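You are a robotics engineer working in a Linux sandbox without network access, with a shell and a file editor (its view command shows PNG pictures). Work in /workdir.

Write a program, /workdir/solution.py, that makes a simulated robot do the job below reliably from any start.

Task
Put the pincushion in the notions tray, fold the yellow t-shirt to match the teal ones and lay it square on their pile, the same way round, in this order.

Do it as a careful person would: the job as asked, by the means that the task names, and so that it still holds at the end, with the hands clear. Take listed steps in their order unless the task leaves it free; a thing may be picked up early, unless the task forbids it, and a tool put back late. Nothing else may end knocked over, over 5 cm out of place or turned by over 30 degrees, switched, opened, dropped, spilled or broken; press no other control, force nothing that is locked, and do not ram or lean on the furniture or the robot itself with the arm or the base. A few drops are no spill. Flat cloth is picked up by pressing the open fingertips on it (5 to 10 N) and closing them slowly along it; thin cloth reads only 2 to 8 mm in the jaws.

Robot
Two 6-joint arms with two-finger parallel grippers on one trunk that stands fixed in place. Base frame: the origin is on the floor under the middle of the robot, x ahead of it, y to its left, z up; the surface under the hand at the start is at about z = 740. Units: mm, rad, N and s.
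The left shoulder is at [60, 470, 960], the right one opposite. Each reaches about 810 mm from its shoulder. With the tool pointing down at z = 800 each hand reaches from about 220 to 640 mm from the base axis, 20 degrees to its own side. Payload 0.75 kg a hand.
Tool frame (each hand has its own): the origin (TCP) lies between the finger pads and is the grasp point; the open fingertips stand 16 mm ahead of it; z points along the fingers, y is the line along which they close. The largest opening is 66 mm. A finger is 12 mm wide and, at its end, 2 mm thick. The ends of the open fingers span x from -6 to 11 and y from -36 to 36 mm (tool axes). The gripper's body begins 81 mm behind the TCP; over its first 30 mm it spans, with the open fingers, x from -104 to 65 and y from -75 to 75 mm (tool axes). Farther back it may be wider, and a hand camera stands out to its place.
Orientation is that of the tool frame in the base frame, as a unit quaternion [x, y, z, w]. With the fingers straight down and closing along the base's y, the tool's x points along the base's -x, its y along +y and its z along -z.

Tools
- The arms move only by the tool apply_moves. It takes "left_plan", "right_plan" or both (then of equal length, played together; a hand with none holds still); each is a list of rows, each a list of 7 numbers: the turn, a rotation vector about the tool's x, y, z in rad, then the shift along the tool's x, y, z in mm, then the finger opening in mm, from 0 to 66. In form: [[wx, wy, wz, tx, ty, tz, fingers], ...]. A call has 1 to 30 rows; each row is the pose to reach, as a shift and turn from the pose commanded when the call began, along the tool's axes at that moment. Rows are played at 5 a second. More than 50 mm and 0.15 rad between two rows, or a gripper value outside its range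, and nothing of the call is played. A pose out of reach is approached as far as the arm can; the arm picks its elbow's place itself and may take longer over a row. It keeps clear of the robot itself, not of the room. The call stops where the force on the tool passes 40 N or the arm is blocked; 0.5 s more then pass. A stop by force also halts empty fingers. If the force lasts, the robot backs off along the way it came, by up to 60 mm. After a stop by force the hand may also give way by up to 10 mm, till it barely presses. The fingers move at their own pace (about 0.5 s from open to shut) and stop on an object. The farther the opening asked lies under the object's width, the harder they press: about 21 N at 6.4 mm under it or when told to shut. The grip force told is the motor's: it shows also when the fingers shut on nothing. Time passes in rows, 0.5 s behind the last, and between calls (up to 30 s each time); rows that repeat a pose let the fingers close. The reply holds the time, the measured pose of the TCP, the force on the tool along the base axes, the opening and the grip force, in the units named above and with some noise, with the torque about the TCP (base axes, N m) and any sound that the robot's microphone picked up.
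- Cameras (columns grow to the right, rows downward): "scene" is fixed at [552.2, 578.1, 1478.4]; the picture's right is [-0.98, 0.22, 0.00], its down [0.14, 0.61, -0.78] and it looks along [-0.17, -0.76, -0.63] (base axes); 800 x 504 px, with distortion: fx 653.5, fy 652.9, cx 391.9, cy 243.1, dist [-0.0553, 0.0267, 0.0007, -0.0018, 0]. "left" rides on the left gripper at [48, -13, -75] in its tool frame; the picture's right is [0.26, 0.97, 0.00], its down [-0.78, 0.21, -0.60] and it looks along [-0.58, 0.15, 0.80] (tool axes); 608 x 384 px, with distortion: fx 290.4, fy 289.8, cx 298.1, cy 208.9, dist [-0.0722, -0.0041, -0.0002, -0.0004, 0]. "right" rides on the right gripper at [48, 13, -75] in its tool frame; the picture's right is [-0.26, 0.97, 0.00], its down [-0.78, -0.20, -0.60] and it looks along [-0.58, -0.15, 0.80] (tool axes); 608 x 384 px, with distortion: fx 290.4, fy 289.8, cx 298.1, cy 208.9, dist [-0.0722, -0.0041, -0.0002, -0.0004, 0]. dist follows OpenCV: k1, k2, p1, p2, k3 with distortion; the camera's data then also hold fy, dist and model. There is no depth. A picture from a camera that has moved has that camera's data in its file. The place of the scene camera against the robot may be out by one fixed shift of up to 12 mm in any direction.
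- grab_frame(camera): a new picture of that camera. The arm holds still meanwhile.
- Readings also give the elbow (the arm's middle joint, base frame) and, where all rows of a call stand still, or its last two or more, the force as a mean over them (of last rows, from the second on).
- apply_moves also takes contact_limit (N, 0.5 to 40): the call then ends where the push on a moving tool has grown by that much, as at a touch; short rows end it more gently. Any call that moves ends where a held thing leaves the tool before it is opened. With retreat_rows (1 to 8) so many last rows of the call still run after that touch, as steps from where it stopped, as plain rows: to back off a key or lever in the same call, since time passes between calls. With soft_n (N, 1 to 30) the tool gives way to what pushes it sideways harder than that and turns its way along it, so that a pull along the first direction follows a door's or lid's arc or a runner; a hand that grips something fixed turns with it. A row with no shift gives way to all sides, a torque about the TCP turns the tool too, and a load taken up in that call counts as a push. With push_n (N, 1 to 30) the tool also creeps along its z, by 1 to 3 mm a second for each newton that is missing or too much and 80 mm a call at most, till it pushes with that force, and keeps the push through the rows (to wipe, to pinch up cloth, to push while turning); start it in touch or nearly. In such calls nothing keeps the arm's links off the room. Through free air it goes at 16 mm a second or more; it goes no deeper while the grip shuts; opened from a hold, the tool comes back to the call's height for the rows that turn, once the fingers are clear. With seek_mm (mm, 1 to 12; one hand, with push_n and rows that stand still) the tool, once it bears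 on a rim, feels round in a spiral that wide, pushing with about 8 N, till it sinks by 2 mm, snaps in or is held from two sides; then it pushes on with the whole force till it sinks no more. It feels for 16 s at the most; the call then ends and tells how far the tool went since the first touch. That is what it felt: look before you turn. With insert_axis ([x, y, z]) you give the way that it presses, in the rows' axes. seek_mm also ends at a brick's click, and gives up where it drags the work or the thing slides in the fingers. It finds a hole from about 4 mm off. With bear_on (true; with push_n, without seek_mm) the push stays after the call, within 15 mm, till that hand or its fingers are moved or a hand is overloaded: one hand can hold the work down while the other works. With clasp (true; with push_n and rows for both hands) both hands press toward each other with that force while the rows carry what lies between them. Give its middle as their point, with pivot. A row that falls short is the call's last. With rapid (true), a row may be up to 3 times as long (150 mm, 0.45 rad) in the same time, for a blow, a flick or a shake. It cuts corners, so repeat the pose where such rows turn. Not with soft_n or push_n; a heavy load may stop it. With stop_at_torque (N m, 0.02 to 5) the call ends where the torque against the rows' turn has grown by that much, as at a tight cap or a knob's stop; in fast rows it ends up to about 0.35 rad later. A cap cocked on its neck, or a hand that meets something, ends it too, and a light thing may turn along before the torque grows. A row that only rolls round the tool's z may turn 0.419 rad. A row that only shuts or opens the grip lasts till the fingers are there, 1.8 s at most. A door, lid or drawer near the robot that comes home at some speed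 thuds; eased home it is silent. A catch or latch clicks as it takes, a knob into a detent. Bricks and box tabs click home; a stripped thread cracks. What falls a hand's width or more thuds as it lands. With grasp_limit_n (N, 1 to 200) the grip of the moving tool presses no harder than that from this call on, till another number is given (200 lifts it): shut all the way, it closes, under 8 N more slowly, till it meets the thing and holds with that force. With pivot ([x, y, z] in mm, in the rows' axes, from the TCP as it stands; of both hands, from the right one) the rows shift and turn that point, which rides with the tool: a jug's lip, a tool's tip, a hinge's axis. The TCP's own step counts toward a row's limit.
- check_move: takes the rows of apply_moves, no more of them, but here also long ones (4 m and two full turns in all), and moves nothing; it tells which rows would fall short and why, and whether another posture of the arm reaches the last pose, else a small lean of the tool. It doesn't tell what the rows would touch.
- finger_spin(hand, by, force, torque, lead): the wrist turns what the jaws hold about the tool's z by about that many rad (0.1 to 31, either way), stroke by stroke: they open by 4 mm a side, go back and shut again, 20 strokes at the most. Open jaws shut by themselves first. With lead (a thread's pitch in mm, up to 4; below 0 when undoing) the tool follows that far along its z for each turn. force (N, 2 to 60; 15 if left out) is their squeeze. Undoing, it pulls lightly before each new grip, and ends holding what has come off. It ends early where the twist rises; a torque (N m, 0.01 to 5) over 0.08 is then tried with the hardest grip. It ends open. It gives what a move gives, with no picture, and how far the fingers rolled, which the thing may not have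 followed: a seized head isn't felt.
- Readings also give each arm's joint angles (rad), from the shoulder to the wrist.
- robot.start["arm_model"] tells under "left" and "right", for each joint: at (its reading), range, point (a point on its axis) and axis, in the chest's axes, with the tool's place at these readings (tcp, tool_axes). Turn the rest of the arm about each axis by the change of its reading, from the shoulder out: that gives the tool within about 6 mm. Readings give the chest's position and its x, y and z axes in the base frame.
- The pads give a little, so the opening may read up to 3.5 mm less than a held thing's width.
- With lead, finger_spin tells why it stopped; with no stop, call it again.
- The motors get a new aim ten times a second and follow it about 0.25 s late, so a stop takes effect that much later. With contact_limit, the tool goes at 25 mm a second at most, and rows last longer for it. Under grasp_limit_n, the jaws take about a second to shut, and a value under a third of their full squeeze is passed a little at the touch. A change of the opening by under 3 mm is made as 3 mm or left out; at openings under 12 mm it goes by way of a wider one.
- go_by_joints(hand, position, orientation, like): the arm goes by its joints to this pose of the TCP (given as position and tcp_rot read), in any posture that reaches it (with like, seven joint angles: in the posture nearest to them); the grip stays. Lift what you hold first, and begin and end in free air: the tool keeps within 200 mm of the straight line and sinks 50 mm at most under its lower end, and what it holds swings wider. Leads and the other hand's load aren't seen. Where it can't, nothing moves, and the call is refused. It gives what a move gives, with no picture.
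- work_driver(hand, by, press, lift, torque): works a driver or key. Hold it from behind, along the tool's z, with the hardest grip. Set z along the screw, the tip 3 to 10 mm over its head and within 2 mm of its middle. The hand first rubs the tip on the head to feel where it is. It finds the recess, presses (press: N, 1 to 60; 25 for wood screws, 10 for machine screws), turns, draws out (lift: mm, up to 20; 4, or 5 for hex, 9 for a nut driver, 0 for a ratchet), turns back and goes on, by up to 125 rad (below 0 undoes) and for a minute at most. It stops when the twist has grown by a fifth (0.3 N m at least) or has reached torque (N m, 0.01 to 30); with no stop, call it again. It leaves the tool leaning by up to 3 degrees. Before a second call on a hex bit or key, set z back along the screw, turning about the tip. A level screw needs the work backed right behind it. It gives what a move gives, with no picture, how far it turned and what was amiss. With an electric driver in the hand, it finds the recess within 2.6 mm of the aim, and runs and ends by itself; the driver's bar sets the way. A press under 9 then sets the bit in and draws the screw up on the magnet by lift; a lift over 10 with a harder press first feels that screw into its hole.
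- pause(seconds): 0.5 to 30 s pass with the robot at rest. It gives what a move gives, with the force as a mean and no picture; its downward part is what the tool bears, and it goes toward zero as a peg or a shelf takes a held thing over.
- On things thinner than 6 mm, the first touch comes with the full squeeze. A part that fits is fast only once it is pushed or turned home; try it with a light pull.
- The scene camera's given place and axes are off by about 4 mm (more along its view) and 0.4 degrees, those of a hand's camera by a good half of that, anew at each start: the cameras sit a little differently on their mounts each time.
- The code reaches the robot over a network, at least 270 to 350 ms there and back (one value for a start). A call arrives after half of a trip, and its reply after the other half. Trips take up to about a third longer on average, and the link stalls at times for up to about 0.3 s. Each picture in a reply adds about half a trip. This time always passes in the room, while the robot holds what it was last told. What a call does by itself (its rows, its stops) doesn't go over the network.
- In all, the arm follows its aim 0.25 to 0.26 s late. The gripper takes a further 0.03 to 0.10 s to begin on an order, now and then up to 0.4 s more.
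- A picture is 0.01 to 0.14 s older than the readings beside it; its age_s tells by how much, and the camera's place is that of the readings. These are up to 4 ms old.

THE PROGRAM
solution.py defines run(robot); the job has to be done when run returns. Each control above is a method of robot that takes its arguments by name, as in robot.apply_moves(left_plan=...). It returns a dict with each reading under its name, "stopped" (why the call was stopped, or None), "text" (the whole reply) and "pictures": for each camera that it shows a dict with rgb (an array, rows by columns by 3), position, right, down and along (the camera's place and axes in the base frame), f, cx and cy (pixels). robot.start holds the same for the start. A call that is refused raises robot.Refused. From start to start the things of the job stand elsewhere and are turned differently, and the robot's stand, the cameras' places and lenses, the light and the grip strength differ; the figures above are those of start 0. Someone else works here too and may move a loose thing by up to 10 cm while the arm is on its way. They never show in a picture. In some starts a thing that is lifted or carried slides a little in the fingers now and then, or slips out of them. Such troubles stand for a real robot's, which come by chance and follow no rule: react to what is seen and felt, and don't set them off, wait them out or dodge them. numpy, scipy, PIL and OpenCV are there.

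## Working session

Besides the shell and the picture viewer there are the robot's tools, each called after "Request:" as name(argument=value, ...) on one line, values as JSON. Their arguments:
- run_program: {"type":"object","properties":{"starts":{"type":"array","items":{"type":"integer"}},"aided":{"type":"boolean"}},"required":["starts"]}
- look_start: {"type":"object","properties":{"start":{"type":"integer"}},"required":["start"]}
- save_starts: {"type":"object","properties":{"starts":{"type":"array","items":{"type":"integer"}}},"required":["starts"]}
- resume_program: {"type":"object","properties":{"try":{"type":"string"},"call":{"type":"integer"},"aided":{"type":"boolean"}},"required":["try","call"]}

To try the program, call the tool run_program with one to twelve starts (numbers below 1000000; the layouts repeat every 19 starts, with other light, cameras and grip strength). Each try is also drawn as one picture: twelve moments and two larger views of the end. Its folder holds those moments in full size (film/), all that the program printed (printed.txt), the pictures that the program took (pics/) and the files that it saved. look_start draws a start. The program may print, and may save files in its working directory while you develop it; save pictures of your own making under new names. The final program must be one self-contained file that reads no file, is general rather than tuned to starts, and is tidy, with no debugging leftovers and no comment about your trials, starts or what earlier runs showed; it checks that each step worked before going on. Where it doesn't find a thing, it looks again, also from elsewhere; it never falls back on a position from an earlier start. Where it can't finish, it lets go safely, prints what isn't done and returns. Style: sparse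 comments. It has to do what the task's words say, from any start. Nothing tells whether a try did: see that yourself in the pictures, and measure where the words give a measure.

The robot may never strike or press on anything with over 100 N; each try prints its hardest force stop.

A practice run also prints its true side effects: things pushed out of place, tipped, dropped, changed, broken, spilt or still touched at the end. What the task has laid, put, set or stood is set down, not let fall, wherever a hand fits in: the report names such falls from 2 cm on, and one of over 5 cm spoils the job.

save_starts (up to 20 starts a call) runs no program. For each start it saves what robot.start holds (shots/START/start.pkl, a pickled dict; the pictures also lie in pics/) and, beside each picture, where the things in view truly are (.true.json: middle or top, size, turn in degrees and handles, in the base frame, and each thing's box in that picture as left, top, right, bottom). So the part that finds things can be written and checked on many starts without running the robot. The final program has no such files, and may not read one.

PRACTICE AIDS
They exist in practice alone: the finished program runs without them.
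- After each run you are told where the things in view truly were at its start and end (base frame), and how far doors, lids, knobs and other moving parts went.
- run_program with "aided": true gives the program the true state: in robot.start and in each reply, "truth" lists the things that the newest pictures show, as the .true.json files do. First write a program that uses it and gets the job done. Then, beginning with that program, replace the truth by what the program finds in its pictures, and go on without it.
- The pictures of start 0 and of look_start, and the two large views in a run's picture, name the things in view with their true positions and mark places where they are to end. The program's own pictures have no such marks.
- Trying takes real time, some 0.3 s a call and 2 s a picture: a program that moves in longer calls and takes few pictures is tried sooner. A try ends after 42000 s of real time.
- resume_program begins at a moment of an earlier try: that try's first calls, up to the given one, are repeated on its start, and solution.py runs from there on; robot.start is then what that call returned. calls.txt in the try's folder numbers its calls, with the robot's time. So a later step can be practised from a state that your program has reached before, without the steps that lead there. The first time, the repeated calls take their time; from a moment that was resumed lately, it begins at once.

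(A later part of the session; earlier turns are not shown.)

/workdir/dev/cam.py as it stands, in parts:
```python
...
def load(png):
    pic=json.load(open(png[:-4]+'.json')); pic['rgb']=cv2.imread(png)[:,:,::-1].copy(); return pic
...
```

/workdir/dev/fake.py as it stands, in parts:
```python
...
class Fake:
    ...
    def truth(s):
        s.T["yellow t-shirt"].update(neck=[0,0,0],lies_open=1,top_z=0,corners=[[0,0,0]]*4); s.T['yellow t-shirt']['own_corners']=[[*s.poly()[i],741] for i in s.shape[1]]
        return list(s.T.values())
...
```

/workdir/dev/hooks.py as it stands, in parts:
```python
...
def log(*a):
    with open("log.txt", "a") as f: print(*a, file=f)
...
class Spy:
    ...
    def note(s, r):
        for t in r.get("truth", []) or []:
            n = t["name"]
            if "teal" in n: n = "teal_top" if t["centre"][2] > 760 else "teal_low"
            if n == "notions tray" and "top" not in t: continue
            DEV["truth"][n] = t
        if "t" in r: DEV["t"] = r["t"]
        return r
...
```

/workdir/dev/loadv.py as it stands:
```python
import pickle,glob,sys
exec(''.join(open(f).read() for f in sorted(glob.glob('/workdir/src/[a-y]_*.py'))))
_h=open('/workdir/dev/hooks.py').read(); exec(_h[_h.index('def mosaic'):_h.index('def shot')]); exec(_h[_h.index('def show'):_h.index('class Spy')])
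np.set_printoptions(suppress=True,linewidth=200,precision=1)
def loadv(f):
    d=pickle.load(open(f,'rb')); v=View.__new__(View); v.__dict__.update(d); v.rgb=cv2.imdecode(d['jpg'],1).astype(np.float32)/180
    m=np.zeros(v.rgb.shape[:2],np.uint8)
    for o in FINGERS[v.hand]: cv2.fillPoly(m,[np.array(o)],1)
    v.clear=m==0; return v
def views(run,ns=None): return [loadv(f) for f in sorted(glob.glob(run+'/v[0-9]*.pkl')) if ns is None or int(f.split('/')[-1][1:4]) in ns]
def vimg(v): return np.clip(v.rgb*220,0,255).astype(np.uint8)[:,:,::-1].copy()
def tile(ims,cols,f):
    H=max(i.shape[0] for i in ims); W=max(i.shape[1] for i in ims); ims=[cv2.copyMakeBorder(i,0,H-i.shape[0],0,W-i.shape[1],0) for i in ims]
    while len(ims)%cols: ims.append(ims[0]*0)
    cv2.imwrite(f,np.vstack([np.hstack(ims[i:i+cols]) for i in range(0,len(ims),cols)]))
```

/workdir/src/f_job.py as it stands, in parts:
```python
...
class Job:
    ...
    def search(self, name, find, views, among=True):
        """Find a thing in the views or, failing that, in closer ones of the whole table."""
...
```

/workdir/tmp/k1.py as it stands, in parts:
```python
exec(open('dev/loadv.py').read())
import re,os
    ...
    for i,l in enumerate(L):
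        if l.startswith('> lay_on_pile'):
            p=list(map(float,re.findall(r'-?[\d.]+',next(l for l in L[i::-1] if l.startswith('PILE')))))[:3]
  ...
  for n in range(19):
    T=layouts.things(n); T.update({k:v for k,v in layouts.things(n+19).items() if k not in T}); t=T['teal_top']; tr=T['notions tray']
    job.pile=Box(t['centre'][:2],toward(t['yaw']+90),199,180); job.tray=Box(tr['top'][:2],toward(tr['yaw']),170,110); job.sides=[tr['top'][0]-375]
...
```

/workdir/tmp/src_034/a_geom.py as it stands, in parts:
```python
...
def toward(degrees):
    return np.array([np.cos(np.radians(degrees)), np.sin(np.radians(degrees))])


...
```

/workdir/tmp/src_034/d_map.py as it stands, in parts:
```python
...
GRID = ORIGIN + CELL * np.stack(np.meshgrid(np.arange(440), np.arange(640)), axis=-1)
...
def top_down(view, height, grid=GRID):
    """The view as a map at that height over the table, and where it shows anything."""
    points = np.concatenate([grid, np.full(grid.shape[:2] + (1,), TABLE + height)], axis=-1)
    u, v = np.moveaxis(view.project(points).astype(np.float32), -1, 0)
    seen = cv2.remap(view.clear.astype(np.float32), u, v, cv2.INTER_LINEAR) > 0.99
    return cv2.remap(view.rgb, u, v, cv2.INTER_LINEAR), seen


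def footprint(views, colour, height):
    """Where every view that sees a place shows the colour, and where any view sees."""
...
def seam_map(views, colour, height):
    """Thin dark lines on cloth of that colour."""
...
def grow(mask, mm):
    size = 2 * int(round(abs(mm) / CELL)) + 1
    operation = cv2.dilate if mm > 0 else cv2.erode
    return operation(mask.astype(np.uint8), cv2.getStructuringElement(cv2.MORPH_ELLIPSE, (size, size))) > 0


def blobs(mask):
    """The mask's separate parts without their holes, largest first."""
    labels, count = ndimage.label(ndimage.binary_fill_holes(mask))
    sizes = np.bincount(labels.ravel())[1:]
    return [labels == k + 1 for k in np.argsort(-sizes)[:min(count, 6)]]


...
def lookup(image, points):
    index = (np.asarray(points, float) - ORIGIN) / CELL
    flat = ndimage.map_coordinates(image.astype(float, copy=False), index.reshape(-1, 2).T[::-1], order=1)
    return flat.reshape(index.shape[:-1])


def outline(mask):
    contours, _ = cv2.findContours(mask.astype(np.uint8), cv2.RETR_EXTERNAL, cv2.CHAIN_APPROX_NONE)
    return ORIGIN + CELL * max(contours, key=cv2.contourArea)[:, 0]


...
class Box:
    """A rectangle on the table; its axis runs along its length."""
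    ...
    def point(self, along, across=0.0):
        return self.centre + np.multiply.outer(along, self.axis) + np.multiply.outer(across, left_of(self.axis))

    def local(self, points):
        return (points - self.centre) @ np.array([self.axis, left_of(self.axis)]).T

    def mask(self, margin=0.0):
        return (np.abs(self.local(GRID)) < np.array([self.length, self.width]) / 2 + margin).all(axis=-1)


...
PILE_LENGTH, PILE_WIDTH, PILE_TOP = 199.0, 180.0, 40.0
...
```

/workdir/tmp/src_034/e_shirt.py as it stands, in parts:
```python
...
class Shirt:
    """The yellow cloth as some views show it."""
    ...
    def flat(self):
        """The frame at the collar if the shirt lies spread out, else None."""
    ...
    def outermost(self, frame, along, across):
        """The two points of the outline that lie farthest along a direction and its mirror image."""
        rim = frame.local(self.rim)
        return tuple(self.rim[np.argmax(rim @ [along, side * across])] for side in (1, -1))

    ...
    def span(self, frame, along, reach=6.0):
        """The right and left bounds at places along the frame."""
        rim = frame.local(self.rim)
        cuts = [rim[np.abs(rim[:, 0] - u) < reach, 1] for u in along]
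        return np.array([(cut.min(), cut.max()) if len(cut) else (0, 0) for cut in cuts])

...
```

View /workdir/tmp/a.png

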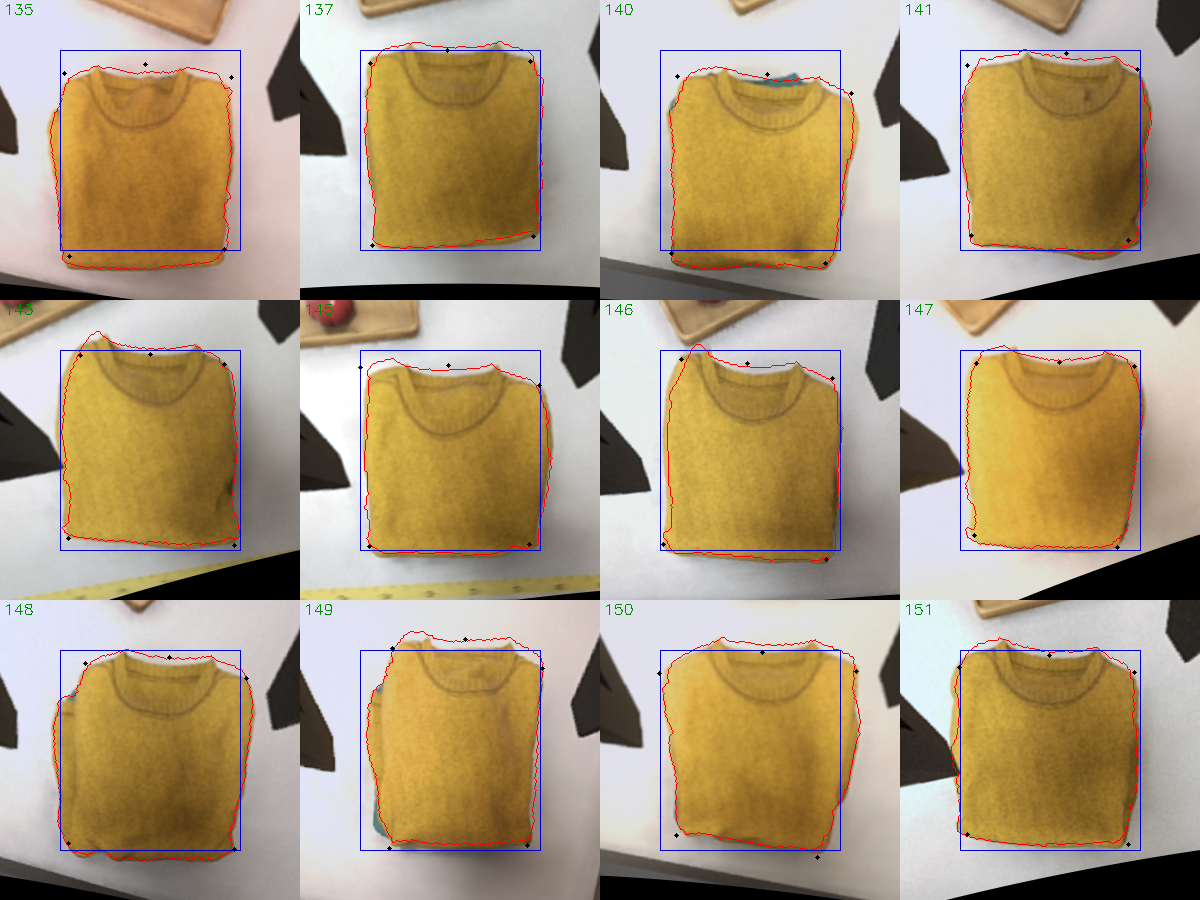

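```bash
cd /workdir && grep -B5 -A3 "stopped in row" runs/034_start135/log.txt | grep -v "^SHOT" | cut -c1-270; grep -H -B2 -A1 "GAP" runs/034_*/log.txt | sed 's/runs.034_//; s/.log.txt//' | grep "GAP\|PINCH\|>" | cut -c1-170
```

```text
  area 70832.0 hem ('hem0@76', 'hem1@71') flat None
NEXT hem
PINCH {'left': ([338.0, 104.0], 'hem0@68'), 'right': ([410.0, -140.0], 'hem1@62')}
  c629 t=1627.4 w=8000 | l [338, 104, 762, -15, 0, 0, 30] err [-0.2  2.  -0.9] F [1 0 2] op 29.9 | r [410, -140, 762, 15, 0, 0, 30] err [ 0.3 -1.6 -1. ] F [1 1 3] op 30.2 
  c630 t=1630.2 w=8013 | l [336, 106, 747, -15, 0, 0, 26] err [0. 0. 0.] F [0 3 0] op 26.5 | r [409, -135, 742, 15, 1, 1, 14] err [0. 0. 0.] F [2 2 2] op 13.8 stopped in row 10 (left hand): the force on the tool passed its limit at 40 N (the readings are from after the 
  c631 t=1632.3 w=8022 | l [336, 106, 797, -15, 0, 0, 34] err [ 3.1 -4.4  8. ] F [ 0  0 -4] op 33.5 | r [409, -135, 792, 15, 1, 1, 34] err [4.2 1.7 9.2] F [-2 -1 -3] op 33.8 
  held False
  c632 t=1634.9 w=8024 | l [329, 178, 1137, -3, -18, -11, 66] err [-1.3  2.5  5.9] F [-9  5 -6] op 66.0 | r [345, -142, 1150, -19, -19, 21, 66] err [-1.  -3.7  6.4] F [-8 -5 -7] op 65.8 
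--
  area 76524.0 hem ('hem0@72', 'hem1@73') flat None
NEXT hem
PINCH {'left': ([340.0, 140.0], 'hem0@64'), 'right': ([372.0, -116.0], 'hem1@65')}
  c653 t=1685.2 w=8230 | l [340, 140, 762, -15, 0, 0, 30] err [0.2 0.3 0.2] F [ 0 -2  2] op 30.4 | r [372, -116, 762, 15, 0, 0, 30] err [-0.8 -0.9 -1.1] F [1 1 3] op 29.9 
  c654 t=1688.3 w=8245 | l [339, 141, 746, -15, 0, 0, 21] err [0. 0. 0.] F [ 0 -1  1] op 21.3 | r [371, -111, 742, 16, 1, 1, 12] err [0. 0. 0.] F [1 0 4] op 12.0 stopped in row 11 (left hand): the force on the tool passed its limit at 44 N (the readings are from after t
  c655 t=1690.3 w=8256 | l [339, 141, 796, -15, 0, 0, 34] err [ 2.8 -4.4  7.7] F [-1  1 -4] op 33.5 | r [371, -111, 792, 16, 1, 1, 34] err [3.7 5.  9.4] F [-1 -1 -4] op 34.1 
  held False
  c656 t=1693.1 w=8258 | l [329, 178, 1137, -3, -18, -11, 66] err [-2.5  1.   6.3] F [-9  5 -6] op 66.0 | r [345, -142, 1150, -19, -19, 21, 66] err [-3.9 -3.7  7.8] F [-8 -6 -8] op 65.8 
--
  area 74704.0 hem ('hem0@74', 'hem1@71') flat None
NEXT hem
PINCH {'left': ([344.0, 128.0], 'hem0@66'), 'right': ([384.0, -126.0], 'hem1@63')}
  c677 t=1743.2 w=8476 | l [344, 128, 762, -15, 0, 0, 30] err [0.3 0.9 0.5] F [ 1 -1  3] op 29.6 | r [384, -126, 762, 15, 0, 0, 30] err [-1.  -0.1  0.2] F [1 1 2] op 29.9 
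  c678 t=1746.0 w=8493 | l [343, 130, 746, -15, 0, 0, 25] err [0. 0. 0.] F [0 1 0] op 25.0 | r [383, -120, 742, 16, 1, 1, 18] err [0. 0. 0.] F [0 0 5] op 18.2 stopped in row 10 (left hand): the force on the tool passed its limit at 40 N (the readings are from after the 
  c679 t=1748.0 w=8504 | l [343, 130, 796, -15, 0, 0, 34] err [ 3.8 -4.2  8.6] F [-1  1 -4] op 34.1 | r [383, -120, 792, 16, 1, 1, 34] err [ 4.4  3.5 10. ] F [ 0 -1 -4] op 34.1 
  held False
  c680 t=1750.7 w=8506 | l [329, 178, 1137, -3, -18, -11, 66] err [-2.9  2.6  5.7] F [-7  5 -6] op 65.8 | r [345, -142, 1150, -19, -19, 21, 66] err [-1.2 -3.   7.2] F [-7 -6 -7] op 66.0 
--
  area 76456.0 hem ('hem0@10', 'hem1@8') flat None
NEXT hem
PINCH {'left': ([304.0, 132.0], 'hem0@11'), 'right': ([330.0, -124.0], 'hem1@5')}
  c701 t=1802.5 w=8753 | l [304, 132, 762, -15, 0, 0, 30] err [0.5 0.8 0.3] F [ 1 -1  2] op 30.4 | r [330, -124, 762, 15, 0, 0, 30] err [-0.9 -0.7 -0.4] F [2 2 2] op 30.2 
  c702 t=1805.2 w=8769 | l [303, 134, 746, -15, 0, 0, 16] err [0. 0. 0.] F [-1  1  0] op 16.1 | r [329, -120, 742, 15, 1, 1, 18] err [0. 0. 0.] F [0 1 3] op 18.2 stopped in row 10 (left hand): the force on the tool passed its limit at 40 N (the readings are from after t
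  c703 t=1807.2 w=8782 | l [303, 134, 796, -15, 0, 0, 34] err [ 3.7 -4.4  7.2] F [-1  1 -4] op 34.1 | r [329, -120, 792, 15, 1, 1, 34] err [3.7 2.5 8.1] F [-1 -2 -4] op 34.3 
  held False
  c704 t=1809.9 w=8784 | l [329, 178, 1137, -3, -18, -11, 66] err [-3.9  0.7  5.7] F [-7  6 -6] op 65.8 | r [345, -142, 1150, -19, -19, 21, 66] err [ 1.5 -2.9  6.5] F [-8 -6 -7] op 66.0 
start135-PINCH {'left': ([306.0, 74.0], 'hem1@38'), 'right': ([336.0, -96.0], 'hem0@22')}
start135:  GAP 19
start135:  GAP 20
start135-> shake_out c194
start135:  GAP -2
start135-PINCH {'left': ([380.0, 74.0], 'hem0@90'), 'right': ([372.0, -106.0], 'A@9')}
start135:  GAP 24
start135:  GAP 25
start135-> shake_out c285
start135:  GAP 6
start137-> shake_out c139
start137:  GAP 15
start137-> shake_out c147
start137:  GAP 17
start147-> tuck_side c102
start147-PINCH {'left': ([585.0, 58.0], 'A@44'), 'right': ([283.0, 88.0], 'hem0@60')}
start147:  GAP 22
```

```bash
cd /workdir && cat dev/seq.py; ls runs/034_start135/m*.png | wc -l; grep -H "NOTE strip" runs/034_*/log.txt | sed 's/runs.034_//; s/.log.txt:NOTE//' | cut -c1-170
```

```text
import sys,glob,cv2,numpy as np
# seq.py run starts size perrow
run=sys.argv[1]; S=int(sys.argv[3]); per=int(sys.argv[4]); ims=[]
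for n in sys.argv[2].split(','):
    for f in sorted(glob.glob(f'runs/{run}_start{n}/[mk][0-9]*.png'),key=lambda f:f.split('/')[-1][1:3]):
        im=cv2.imread(f)
        if im.shape[1]==330: im=im[10:,25:315]
        im=cv2.resize(im,(S,S),interpolation=cv2.INTER_AREA); cv2.putText(im,n+':'+f.split('/')[-1][1:3],(3,12),0,0.45,(0,140,0),1); ims.append(im)
    if len(ims)%per: ims.append(0*ims[0])
while len(ims)%per: ims.append(0*ims[0])
cv2.imwrite('tmp/a.png',np.vstack([np.hstack(ims[i:i+per]) for i in range(0,len(ims),per)]))
74
start135 strip True [648.2  17.1] -0.6 [[-81, -76, -74, -74, -71, -71, -70, -70], [71, 74, 76, 77, 77, 77, 82, 80]] [-392.9   -5.7]
start135 strip True [646.4   5.5] -0.4 [[-66, -72, -79, -85, -87, -88, -90, -88], [78, 78, 77, 77, 75, 74, 76, 72]] [-388.     1.3]
start135 strip True [640.3  -1.3] -4.2 [[-78, -75, -76, -73, -72, -67, -67, -66], [99, 77, 75, 76, 77, 78, 80, 77]] [-386.2    0.6]
start135 strip True [640.8  26.1] 1.5 [[-77, -76, -77, -80, -81, -79, -79, -78], [81, 80, 79, 74, 69, 66, 65, 58]] [-389.7   -5.8]
start137 strip False [648.2  23.5] -0.7 [[-90, -83, -79, -72, -70, -65, -63, -60], [106, 81, 79, 80, 80, 83, 85, 88]] [-389.2   -5.7]
start137 strip True [650.1   6.4] -1.1 [[-79, -84, -85, -85, -82, -77, -72, -64], [85, 84, 83, 84, 80, 81, 82, 76]] [-391.7    2.5]
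start137 strip True [642.4  31.2] 5.0 [[-70, -80, -83, -86, -86, -86, -85, -84], [85, 83, 82, 79, 73, 70, 68, 63]] [-384.6    2.8]
start140 strip True [647.6  27. ] 2.7 [[-77, -81, -83, -85, -85, -85, -83, -80], [83, 81, 82, 80, 80, 76, 78, 74]] [-390.1    0.3]
start141 strip True [669.3   8. ] -3.3 [[-88, -87, -85, -87, -83, -78, -76, -70], [85, 85, 87, 88, 88, 86, 90, 87]] [-386.4   -1.9]
start141 strip True [660.9  26.1] 2.2 [[-75, -77, -81, -82, -82, -81, -79, -76], [81, 81, 80, 78, 77, 73, 74, 70]] [-384.    -5.5]
start141 strip True [669.9  26.2] 1.3 [[-81, -82, -80, -81, -82, -79, -76, -73], [82, 83, 82, 81, 80, 79, 82, 79]] [-385.9   -3. ]
start143 strip True [652.   13.6] -0.3 [[-79, -79, -83, -85, -85, -86, -84, -80], [81, 81, 81, 81, 80, 80, 80, 74]] [-390.4   -2.2]
start145 strip True [644.8  54.5] 3.9 [[-72, -81, -85, -86, -86, -86, -88, -87], [85, 84, 84, 83, 80, 78, 77, 72]] [-386.6    9.6]
start146 strip True [650.5  37.9] 2.3 [[-81, -84, -83, -81, -79, -78, -76, -74], [86, 84, 83, 81, 82, 80, 80, 79]] [-386.9   -0.2]
start147 strip True [644.    7.6] -2.9 [[-83, -81, -77, -75, -71, -69, -67, -65], [82, 82, 80, 78, 76, 74, 76, 73]] [-389.6    2.3]
start148 strip True [655.7  51.9] 2.6 [[-73, -78, -82, -84, -84, -82, -82, -77], [86, 82, 80, 78, 75, 71, 71, 69]] [-384.9   -1.5]
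start149 strip True [653.8  21.2] -0.8 [[-78, -79, -79, -76, -74, -69, -65, -60], [74, 77, 79, 80, 80, 81, 83, 86]] [-387.    -4.5]
start149 strip True [646.5  38.9] 6.1 [[-56, -64, -70, -74, -76, -76, -76, -77], [88, 72, 64, 64, 67, 65, 67, 62]] [-386.7   -2.5]
start150 strip True [646.2  24.9] 0.6 [[-80, -80, -80, -77, -73, -74, -74, -72], [83, 82, 80, 77, 77, 75, 78, 78]] [-385.5   -4.7]
start151 strip True [659.    8.7] -0.7 [[-85, -82, -82, -81, -77, -74, -68, -61], [81, 80, 82, 83, 85, 84, 84, 83]] [-387.8    2.3]
```

```bash
cd /workdir && cat > tmp/p2.py <<'E'
import re,glob,numpy as np
rows=[]
for d in sorted(glob.glob('runs/031_*')+glob.glob('runs/034_*')):
    L=open(d+'/log.txt').read().split('\n'); R={'l':[],'r':[]}
    for i,l in enumerate(L):
        if l.startswith('  held'):
            j=next(k for k in range(i-1,0,-1) if L[k].startswith('PINCH')); cs=[x for x in L[j:i] if x.startswith('  c')]
            if len(cs)<2: continue
            c=cs[-1] if 'True' in l else cs[-2]
            for m in re.finditer(r'\| ([lr]) \[([^\]]*)\] err \[([^\]]*)\] F \[([^\]]*)\] op ([\d.]+)',c):
                a=np.array(m[2].split(','),float); e=np.array(m[3].split(),float); F=np.array(m[4].split(),float)
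                if a[2]<750: R[m[1]].append((a[2]+e[2]-740,F[2],float(m[5]),np.hypot(a[0]-60,a[1]-(470 if m[1]=='l' else -470)),e[2])); rows.append(R[m[1]][-1])
    out=[d[5:]]
    for h in 'lr':
        A=np.array(R[h]); out.append(f"| {h} n{len(A)} z {np.percentile(A[:,0],[10,50,90]).round(1)} Fz {np.percentile(A[:,1],[10,50,100]).round()} empty {(A[:,2]<0.8).sum()}")
    print(*out)
A=np.array(rows)
for lo,hi in((-9,0),(0,1.5),(1.5,3),(3,4.5),(4.5,6),(6,20)):
    m=(A[:,0]>=lo)&(A[:,0]<hi); print(lo,hi,m.sum(),'F',np.median(A[m,1]),'empty',(A[m,2]<0.8).sum())
E
python3 tmp/p2.py
```

```text
031_start114 | l n8 z [4.2 5.8 7.7] Fz [10. 12. 14.] empty 1 | r n7 z [0.4 2.6 3.8] Fz [ 6.  8. 10.] empty 0
031_start115 | l n7 z [-0.1  1.   3.7] Fz [ 6.  7. 11.] empty 0 | r n6 z [2.2 3.9 5.9] Fz [ 8.  9. 11.] empty 0
031_start116 | l n34 z [5.  6.1 8.6] Fz [10. 12. 17.] empty 1 | r n27 z [0.2 1.3 5.2] Fz [ 6.  8. 14.] empty 0
031_start117 | l n7 z [-2.6 -1.6  0.1] Fz [4. 5. 7.] empty 0 | r n8 z [ 2.7  7.2 10.4] Fz [10. 12. 18.] empty 2
031_start119 | l n7 z [-0.1  1.1  5.2] Fz [ 7.  8. 10.] empty 0 | r n6 z [2.1 4.4 6.2] Fz [ 7.  8. 16.] empty 0
031_start120 | l n8 z [1.8 2.2 4.7] Fz [7. 9. 9.] empty 0 | r n7 z [1.1 2.2 6. ] Fz [ 6.  7. 11.] empty 0
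031_start121 | l n18 z [2.7 3.2 6.3] Fz [ 9.  9. 15.] empty 0 | r n15 z [3.3 5.6 7.2] Fz [ 8.  9. 15.] empty 0
031_start123 | l n7 z [4.  4.8 8.6] Fz [ 9. 11. 12.] empty 0 | r n6 z [-0.9  1.   5.4] Fz [ 6.  6. 11.] empty 0
031_start125 | l n9 z [-1.5  0.3  1.9] Fz [ 5.  7. 12.] empty 0 | r n8 z [3.5 5.1 8.2] Fz [ 8. 10. 14.] empty 0
031_start127 | l n21 z [1.1 2.2 5.3] Fz [ 7.  9. 14.] empty 0 | r n18 z [2.4 3.3 6. ] Fz [ 8.  9. 12.] empty 0
031_start129 | l n31 z [1.1 2.1 4.3] Fz [ 7.  8. 12.] empty 0 | r n27 z [3.2 5.1 7.7] Fz [ 8.  9. 15.] empty 0
031_start132 | l n25 z [2.9 3.7 6.5] Fz [ 8. 11. 15.] empty 0 | r n21 z [0.6 1.5 3.9] Fz [ 6.  8. 10.] empty 0
034_start135 | l n67 z [ 6.8  8.9 12.6] Fz [12. 15. 22.] empty 0 | r n59 z [0.9 2.2 5.2] Fz [ 7.  8. 11.] empty 0
034_start137 | l n25 z [5.2 6.7 9.7] Fz [10. 12. 18.] empty 0 | r n25 z [-2.6 -1.8  1. ] Fz [4. 6. 8.] empty 1
034_start140 | l n7 z [0.7 0.8 3.6] Fz [6. 8. 9.] empty 0 | r n6 z [5.5 8.6 9.9] Fz [10. 12. 18.] empty 0
034_start141 | l n33 z [1.2 2.9 6. ] Fz [ 7.  9. 14.] empty 1 | r n27 z [-1.5  0.3  2.8] Fz [5. 6. 8.] empty 0
034_start143 | l n9 z [1.7 2.  5.6] Fz [ 8.  9. 10.] empty 0 | r n8 z [2.3 4.5 7.5] Fz [ 7.  8. 15.] empty 0
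034_start145 | l n7 z [2.6 3.9 5.8] Fz [ 8. 10. 15.] empty 0 | r n6 z [3.9 6.6 7.9] Fz [ 8. 10. 12.] empty 0
034_start146 | l n10 z [0.2 0.8 4.6] Fz [ 7.  8. 10.] empty 1 | r n9 z [2.7 4.8 7.2] Fz [ 8.  9. 11.] empty 0
034_start147 | l n7 z [0.1 0.8 4.5] Fz [6. 8. 9.] empty 0 | r n6 z [4.9 7.2 7.8] Fz [10. 10. 16.] empty 0
034_start148 | l n8 z [2.6 3.  5.9] Fz [ 8. 10. 12.] empty 1 | r n7 z [3.2 5.4 7. ] Fz [ 8.  9. 13.] empty 0
034_start149 | l n19 z [ 5.7  6.7 10.3] Fz [10. 13. 18.] empty 0 | r n17 z [-0.   1.5  4.3] Fz [ 6.  7. 10.] empty 0
034_start150 | l n7 z [0.8 1.3 3.8] Fz [ 7.  8. 11.] empty 0 | r n6 z [2.4 4.6 6.6] Fz [ 8.  9. 15.] empty 0
034_start151 | l n9 z [2.2 3.8 6. ] Fz [ 9. 10. 12.] empty 2 | r n8 z [2.1 5.2 6.5] Fz [ 7.  8. 12.] empty 0
-9 0 48 F 6.0 empty 0
0 1.5 119 F 7.0 empty 2
1.5 3 137 F 9.0 empty 2
3 4.5 121 F 9.0 empty 3
4.5 6 108 F 10.0 empty 2
6 20 197 F 11.0 empty 1
```

```bash
cd /workdir && python3 dev/seq.py 034 135 130 11
```

```text
(no output)
```

View /workdir/tmp/a.png

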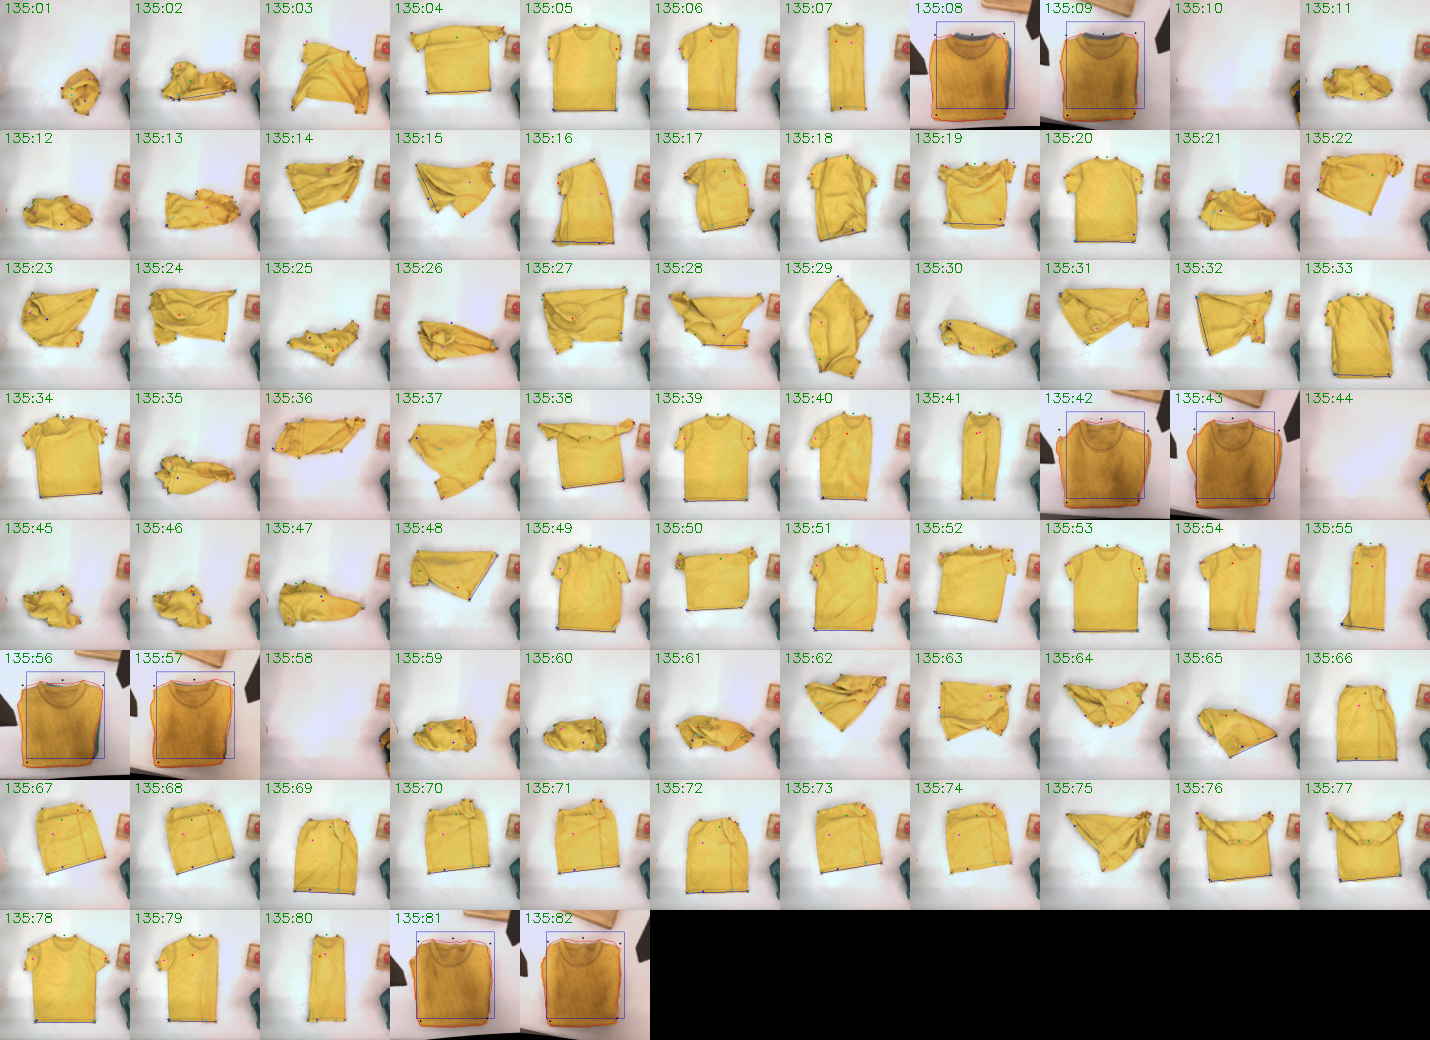

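```bash
cd /workdir && cat > tmp/pe.py <<'E'
exec(open('dev/loadv.py').read())
import re,os
ims=[]
for d in sorted(glob.glob('runs/034_*')+glob.glob('runs/031_*')):
    L=open(d+'/log.txt').read().split('\n'); i=next(k for k,l in enumerate(L) if l.startswith('> lay_on_pile')); c=int(L[i].split('c')[-1])
    j=next(l for l in L[i:] if l.startswith('STACK')); vn=int(re.search(r' v(\d+)',j)[1]); V=views(d,range(vn-4,vn-2)); t=V[-1].truth['teal_top']; lo=V[-1].truth['teal_low']
    P=Box(t['centre'][:2],toward(t['yaw']+90),199,180); top=P.mask(60); out=[d[5:],'low',P.local(np.array(lo['centre'][:2])).round()]
    for vs in (V,V[:1],V[1:]):
        parts=blobs(grow(grow(footprint(vs,is_teal,18)[0]&top,-4),4)); r=P.local(outline(parts[0])); out+=['|',np.r_[r.min(0),r.max(0)].round().astype(int)[[0,2,1,3]]]
    # neck band of the teal shirt
    seams=seam_map(V,is_teal,PILE_TOP); across=np.arange(-30,31,3); u,v=np.meshgrid(np.arange(10,70,1),np.arange(-20,21,1))
    cl=np.max([np.percentile(lookup(seams,P.point(u[...,None]+across**2/b,v[...,None]+across)),25,axis=-1) for b in (36,44,54,66)],axis=0); k=cl.argmax(); out+=['band',u.flat[k],v.flat[k],round(float(cl.max()),3)]
    print(*out)
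    if d[-3:] in('135','140','150','115'):
        g=P.point(*np.meshgrid(np.arange(150,-150,-1.),np.arange(150,-150,-1.),indexing='ij'))
        for v in V:
            im=np.clip(top_down(v,40,g)[0]*300,0,255).astype(np.uint8)[:,:,::-1].copy(); cv2.rectangle(im,(60,50),(240,250),(0,0,255),1); cv2.putText(im,d[-3:],(3,14),0,.5,(0,0,255)); ims.append(im)
tile(ims,4,'tmp/a.png')
E
timeout 570 python3 tmp/pe.py
```

```text
031_start114 low [-6. -5.] | [-109   95  -89   92] | [-108   96  -89   86] | [-109   95  -93   92] band 27 -1 0.052
031_start115 low [ -3. -10.] | [-92 104 -97  85] | [-92 106 -97  85] | [-92 104 -99  87] band 38 -5 0.048
031_start116 low [ -5. -10.] | [-110   91  -92   93] | [-110   92  -92   90] | [-110   91  -94   93] band 23 1 0.054
031_start117 low [-5. -9.] | [-99 104 -99  86] | [-99 106 -99  85] | [-98 104 -99  87] band 38 -3 0.05
031_start119 low [ -4. -10.] | [-97 104 -97  88] | [-98 105 -99  85] | [-96 105 -97  89] band 37 -4 0.05
031_start120 low [ -4. -10.] | [-104   94  -91   89] | [-104   96  -91   89] | [-104   94  -93   93] band 27 1 0.051
031_start121 low [ -4. -10.] | [-107   95  -97   90] | [-107   95  -97   87] | [-104   95  -99   90] band 28 1 0.051
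031_start123 low [ -4. -10.] | [-102  100  -95   89] | [-102  102  -95   89] | [-100  100  -97   89] band 34 0 0.052
031_start125 low [ -6. -10.] | [-97 104 -98  87] | [-97 106 -98  84] | [ -96  106 -100   87] band 38 -6 0.052
031_start127 low [ -5. -10.] | [-105   93  -94   85] | [-105   93  -94   84] | [-105   93  -98   86] band 28 -5 0.048
031_start129 low [-4. -9.] | [-104   95  -91   91] | [-103   95  -91   89] | [-103   95  -95   91] band 28 -1 0.048
031_start132 low [-5. -5.] | [-99 103 -93  91] | [-99 103 -93  84] | [-99 103 -94  91] band 36 1 0.054
034_start135 low [ -5. -10.] | [-112   88  -90   91] | [-112   90  -90   90] | [-112   90  -94   91] band 22 4 0.05
034_start137 low [-6. -5.] | [-102  101  -94   90] | [-102  101  -94   84] | [-100  104  -96   90] band 34 -5 0.056
034_start140 low [ -4. -12.] | [-108   94  -97   89] | [-108   94  -97   85] | [-106   94 -101   89] band 26 -4 0.05
034_start141 low [-5. -6.] | [-109   93  -93   89] | [-108   93  -93   83] | [-109   93  -96   89] band 26 -3 0.051
034_start143 low [-5. -5.] | [-98 103 -96  90] | [-98 105 -96  82] | [-98 103 -97  90] band 37 -1 0.053
034_start145 low [ -3. -10.] | [-108   91  -95   88] | [-108   93  -95   87] | [-107   91  -99   89] band 25 -4 0.055
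034_start146 low [ -3. -11.] | [-106   94  -99   86] | [-106   94  -99   83] | [-105   94 -101   86] band 28 -1 0.052
034_start147 low [-5. -5.] | [-100  100  -96   87] | [-100  102  -96   82] | [-100  100  -97   87] band 35 0 0.046
034_start148 low [ -4. -10.] | [-104   97  -94   91] | [-104   97  -94   88] | [-104   97  -96   91] band 29 -2 0.049
034_start149 low [-6. -9.] | [-100  101  -90   89] | [-100  101  -90   89] | [-98 101 -92  89] band 34 -1 0.051
034_start150 low [ -4. -10.] | [-93 103 -97  84] | [-93 105 -97  83] | [-93 105 -97  85] band 39 -5 0.044
034_start151 low [-5. -5.] | [-100  101  -92   92] | [-100  101  -92   84] | [-100  103  -95   92] band 35 2 0.055
```

View /workdir/tmp/a.png

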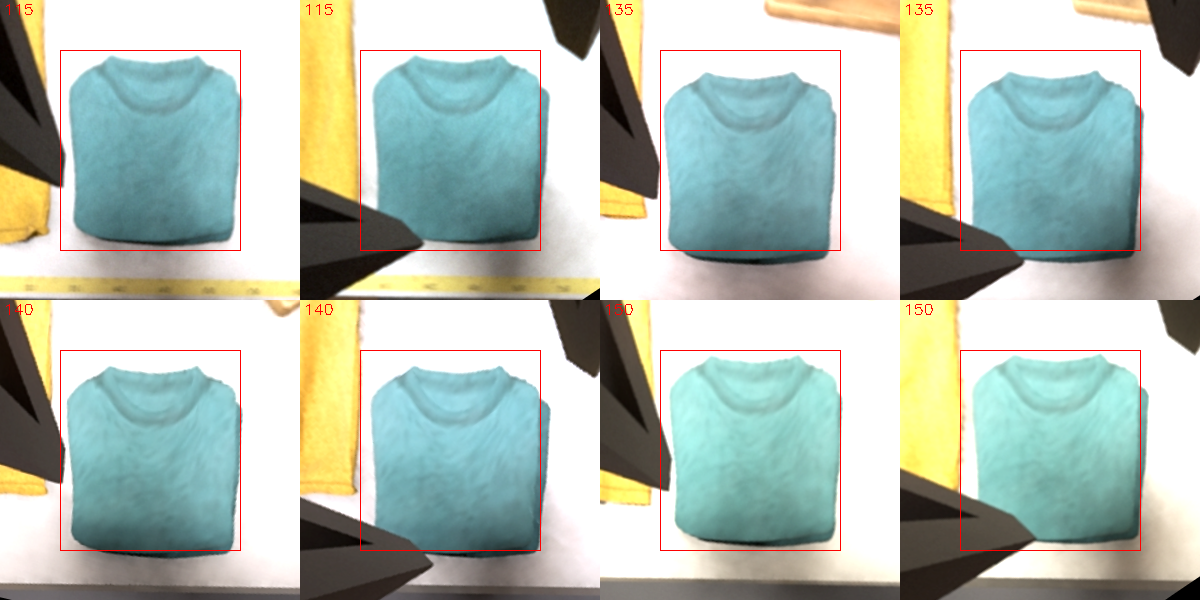

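```bash
cd /workdir && cat > tmp/sp.py <<'E'
exec(open('dev/loadv.py').read())
import re,os
out=[]
for d in sorted(glob.glob('runs/034_*')+glob.glob('runs/031_*')):
    L=open(d+'/log.txt').read().split('\n'); S=pickle.load(open(d+'/state.pkl','rb')); near,far,right,left=S['sides']; top=((GRID > [near + 3, right + 8]) & (GRID < [far - 8, left - 2])).all(axis=-1)
    for i,l in enumerate(L):
        if not l.startswith('< lay_on_pile True'): continue
        p=list(map(float,re.findall(r'-?[\d.]+',next(l for l in L[i::-1] if l.startswith('PILE')))))[:5]; pile=Box(p[:2],toward(p[2]),p[3],p[4])
        j=next(l for l in L[i:] if l.startswith('STACK')); vn=int(re.search(r' v(\d+)',j)[1]); V=views(d,range(vn-2,vn+1))
        hull = np.any([footprint(V, is_yellow, h)[0] for h in range(28, 77, 8)], axis=0)
        s=Shirt(blobs(grow(grow(hull & top & pile.mask(150), -4), 2))[0],V)
        out.append((d[5:8]+'_'+d[-3:],s.mask,vars(pile),vn,j))
pickle.dump(out,open('tmp/stacks.pkl','wb'))
E
timeout 570 python3 tmp/sp.py; cat > tmp/sp2.py <<'E'
exec(open('dev/loadv.py').read())
import re
for n,m,p,vn,j in pickle.load(open('tmp/stacks.pkl','rb')):
    s=Shirt(m,[]); pile=Box(**p); sp=s.span(pile,np.arange(-80,61,20),3)
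    c=np.array([pile.local(q) for a in (1,-1) for q in s.outermost(pile,a,1)])
    print(n,j.split()[5].ljust(4),'R',(-sp[:,0]).round().astype(int),'L',sp[:,1].round().astype(int),'c',c.round().astype(int).tolist(),'|',re.search(r'corners (.*\]\]) neck',j)[1].replace(' ',''))
E
python3 tmp/sp2.py | sed 's/  */ /g'
```

```text
031_114 0.96 R [ 87 91 97 102 106 101 91 90] L [88 87 89 87 88 93 93 91] c [[86, 84], [91, -84], [-85, 83], [-90, -87]] | [[83,-88],[78,93],[-84,87],[-100,-76]]
031_115 0.64 R [81 81 83 85 87 87 85 83] L [91 91 93 93 99 95 95 91] c [[78, 83], [94, -75], [-92, 89], [-82, -81]] | [[84,-89],[77,86],[-86,90],[-94,-70]]
031_116 1.23 R [70 70 66 72 74 76 74 70] L [88 88 86 90 94 96 98 98] c [[80, 96], [100, -52], [-106, 80], [-76, -72]] | [[90,-60],[82,95],[-104,83],[-85,-70]]
031_116 0.67 R [84 84 84 86 86 88 82 82] L [82 82 82 82 86 90 92 88] c [[72, 84], [88, -74], [-92, 82], [-86, -86]] | [[79,-83],[72,86],[-86,80],[-84,-82]]
031_117 0.88 R [87 85 85 89 91 93 87 81] L [ 99 95 93 95 99 103 105 101] c [[74, 95], [100, -59], [-84, 95], [-92, -87]] | [[83,-70],[70,98],[-81,94],[-99,-81]]
031_119 0.73 R [66 70 78 82 84 86 88 88] L [86 86 88 90 92 96 96 98] c [[76, 94], [92, -72], [-80, 84], [-94, -74]] | [[81,-85],[82,91],[-80,91],[-104,-65]]
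031_120 0.73 R [78 78 86 88 90 94 96 98] L [90 92 92 94 96 96 96 96] c [[85, 90], [71, -94], [-85, 88], [-87, -78]] | [[77,93],[-88,83],[-93,-80],[64,-107]]
031_121 1.0 R [ 85 85 89 93 95 99 101 101] L [ 87 93 95 95 97 99 99 101] c [[82, 87], [76, -97], [-90, 85], [-82, -85]] | [[76,91],[-89,82],[-87,-76],[66,-108]]
031_121 0.83 R [ 82 83 89 92 95 96 100 99] L [84 83 90 94 93 98 97 87] c [[85, 76], [80, -96], [-91, 80], [-91, -77]] | [[76,87],[-90,77],[-88,-73],[75,-100]]
031_123 0.76 R [81 79 87 91 95 91 91 85] L [81 81 83 87 89 89 87 79] c [[97, 69], [85, -81], [-93, 79], [-83, -81]] | [[94,70],[-90,81],[-87,-74],[71,-92]]
031_125 0.68 R [84 86 90 92 94 94 92 94] L [48 82 72 78 84 86 82 80] c [[83, 74], [87, -88], [-69, 76], [-87, -84]] | [[78,79],[-64,82],[-94,-75],[72,-102]]
031_127 1.27 R [ 89 89 95 99 103 107 105 101] L [ 85 85 89 95 97 101 101 101] c [[75, 99], [79, -81], [-93, 79], [-91, -87]] | [[70,102],[-93,80],[-102,-80],[51,-111]]
031_127 0.94 R [ 86 90 94 98 102 106 104 100] L [84 84 82 84 86 88 84 78] c [[74, 74], [90, -88], [-90, 78], [-84, -86]] | [[79,-97],[73,77],[-88,80],[-83,-91]]
031_129 1.48 R [ 84 89 91 94 102 105 107 105] L [ 92 91 95 97 98 102 105 103] c [[83, 96], [67, -100], [-87, 88], [-93, -84]] | [[60,-109],[78,100],[-91,87],[-96,-78]]
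031_129 1.12 R [ 89 91 99 103 107 107 105 89] L [79 81 83 85 85 87 91 89] c [[85, 81], [63, -85], [-79, 79], [-91, -87]] | [[77,85],[-79,78],[-102,-74],[49,-104]]
031_129 1.06 R [82 86 90 94 96 94 94 94] L [84 80 82 84 86 88 90 90] c [[77, 82], [87, -88], [-85, 80], [-83, -82]] | [[74,-96],[77,86],[-85,81],[-83,-77]]
031_129 1.04 R [ 76 81 83 92 92 97 99 102] L [86 88 89 91 94 98 99 97] c [[65, 94], [71, -100], [-87, 82], [-83, -74]] | [[69,-102],[64,99],[-90,79],[-83,-72]]
031_132 1.2 R [ 86 88 97 102 104 107 109 107] L [87 86 89 90 92 89 92 92] c [[91, 72], [77, -93], [-86, 81], [-95, -80]] | [[56,-113],[81,83],[-94,77],[-104,-80]]
031_132 0.87 R [86 87 90 93 94 89 92 94] L [ 88 89 91 91 95 101 103 103] c [[77, 95], [82, -88], [-95, 84], [-93, -84]] | [[70,-95],[76,102],[-94,90],[-99,-80]]
034_135 1.21 R [78 76 70 72 76 72 74 74] L [ 94 94 96 100 102 102 98 96] c [[68, 92], [82, -60], [-116, 90], [-106, -76]] | [[73,-68],[69,93],[-116,89],[-112,-68]]
034_135 1.56 R [ 84 89 93 94 97 101 102 97] L [ 93 97 100 101 105 112 111 81] c [[48, 108], [67, -90], [-109, 91], [-101, -80]] | [[55,-99],[58,105],[-109,89],[-106,-78]]
034_135 1.06 R [70 72 68 72 82 84 86 88] L [ 94 96 96 96 100 106 106 96] c [[73, 92], [81, -78], [-109, 92], [-93, -68]] | [[68,-88],[69,98],[-109,88],[-99,-65]]
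034_135 0.65 R [79 81 81 85 87 83 85 77] L [ 87 89 91 93 93 95 101 87] c [[85, 77], [83, -69], [-105, 77], [-91, -77]] | [[73,-81],[78,85],[-106,80],[-99,-74]]
034_137 1.05 R [85 87 88 83 82 77 73 64] L [ 89 95 99 102 101 101 98 90] c [[75, 79], [95, -36], [-107, 81], [-94, -82]] | [[81,-42],[66,89],[-110,84],[-105,-78]]
034_137 0.68 R [90 90 89 80 82 80 82 83] L [78 78 80 84 86 87 88 88] c [[93, 73], [97, -75], [-96, 77], [-82, -89]] | [[88,-79],[86,81],[-96,78],[-86,-84]]
034_140 0.62 R [91 91 91 95 95 99 99 95] L [81 81 77 79 79 81 83 77] c [[82, 67], [68, -91], [-108, 79], [-106, -77]] | [[57,-102],[73,72],[-104,78],[-112,-76]]
034_141 1.53 R [82 83 85 88 89 85 84 83] L [ 90 92 94 94 99 111 116 109] c [[71, 98], [92, -73], [-83, 87], [-90, -82]] | [[106,-61],[61,107],[-91,84],[-94,-88]]
034_141 1.09 R [87 87 87 87 89 91 89 78] L [ 87 91 95 97 99 101 107 108] c [[90, 93], [106, -55], [-87, 80], [-82, -86]] | [[100,-62],[82,98],[-89,83],[-84,-80]]
034_141 0.78 R [87 84 87 90 88 94 96 93] L [86 86 91 92 96 96 96 94] c [[95, 72], [89, -78], [-86, 81], [-86, -86]] | [[81,-87],[84,83],[-85,80],[-89,-77]]
034_143 0.91 R [87 87 86 88 83 81 82 79] L [87 87 84 85 88 90 90 85] c [[108, 60], [90, -71], [-87, 80], [-89, -85]] | [[84,-75],[95,67],[-87,83],[-97,-83]]
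034_145 0.72 R [85 89 91 93 93 93 93 87] L [85 85 81 85 87 89 87 87] c [[87, 87], [79, -75], [-95, 75], [-87, -85]] | [[63,-90],[84,89],[-96,82],[-95,-78]]
034_146 0.72 R [82 86 86 86 80 86 88 86] L [90 88 86 86 88 88 88 88] c [[103, 66], [79, -72], [-99, 84], [-97, -80]] | [[72,-84],[92,68],[-93,87],[-109,-75]]
034_147 0.81 R [76 81 84 84 87 92 90 87] L [80 77 82 83 85 86 87 83] c [[101, 65], [96, -76], [-90, 73], [-94, -72]] | [[83,-84],[88,73],[-84,76],[-98,-67]]
034_148 0.94 R [ 86 90 94 94 96 98 100 96] L [90 92 94 98 98 98 96 80] c [[86, 66], [84, -86], [-104, 76], [-92, -88]] | [[86,64],[-93,82],[-100,-84],[70,-96]]
034_149 1.09 R [79 81 81 81 85 85 83 79] L [91 91 85 85 87 89 91 91] c [[98, 81], [94, -57], [-90, 85], [-96, -77]] | [[88,88],[-92,82],[-102,-79],[75,-74]]
034_149 0.91 R [79 77 79 81 81 81 87 89] L [67 75 77 83 85 87 85 79] c [[101, 57], [95, -77], [-93, 61], [-89, -79]] | [[102,57],[-97,60],[-94,-78],[83,-93]]
034_150 0.85 R [ 80 84 92 94 100 102 100 94] L [80 80 80 84 86 90 94 96] c [[80, 90], [90, -90], [-90, 74], [-98, -74]] | [[78,93],[-87,74],[-107,-68],[79,-104]]
034_151 0.69 R [86 87 88 89 90 90 86 92] L [87 87 89 90 93 95 96 96] c [[96, 78], [87, -78], [-79, 87], [-93, -83]] | [[76,-83],[81,91],[-78,92],[-94,-79]]
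```

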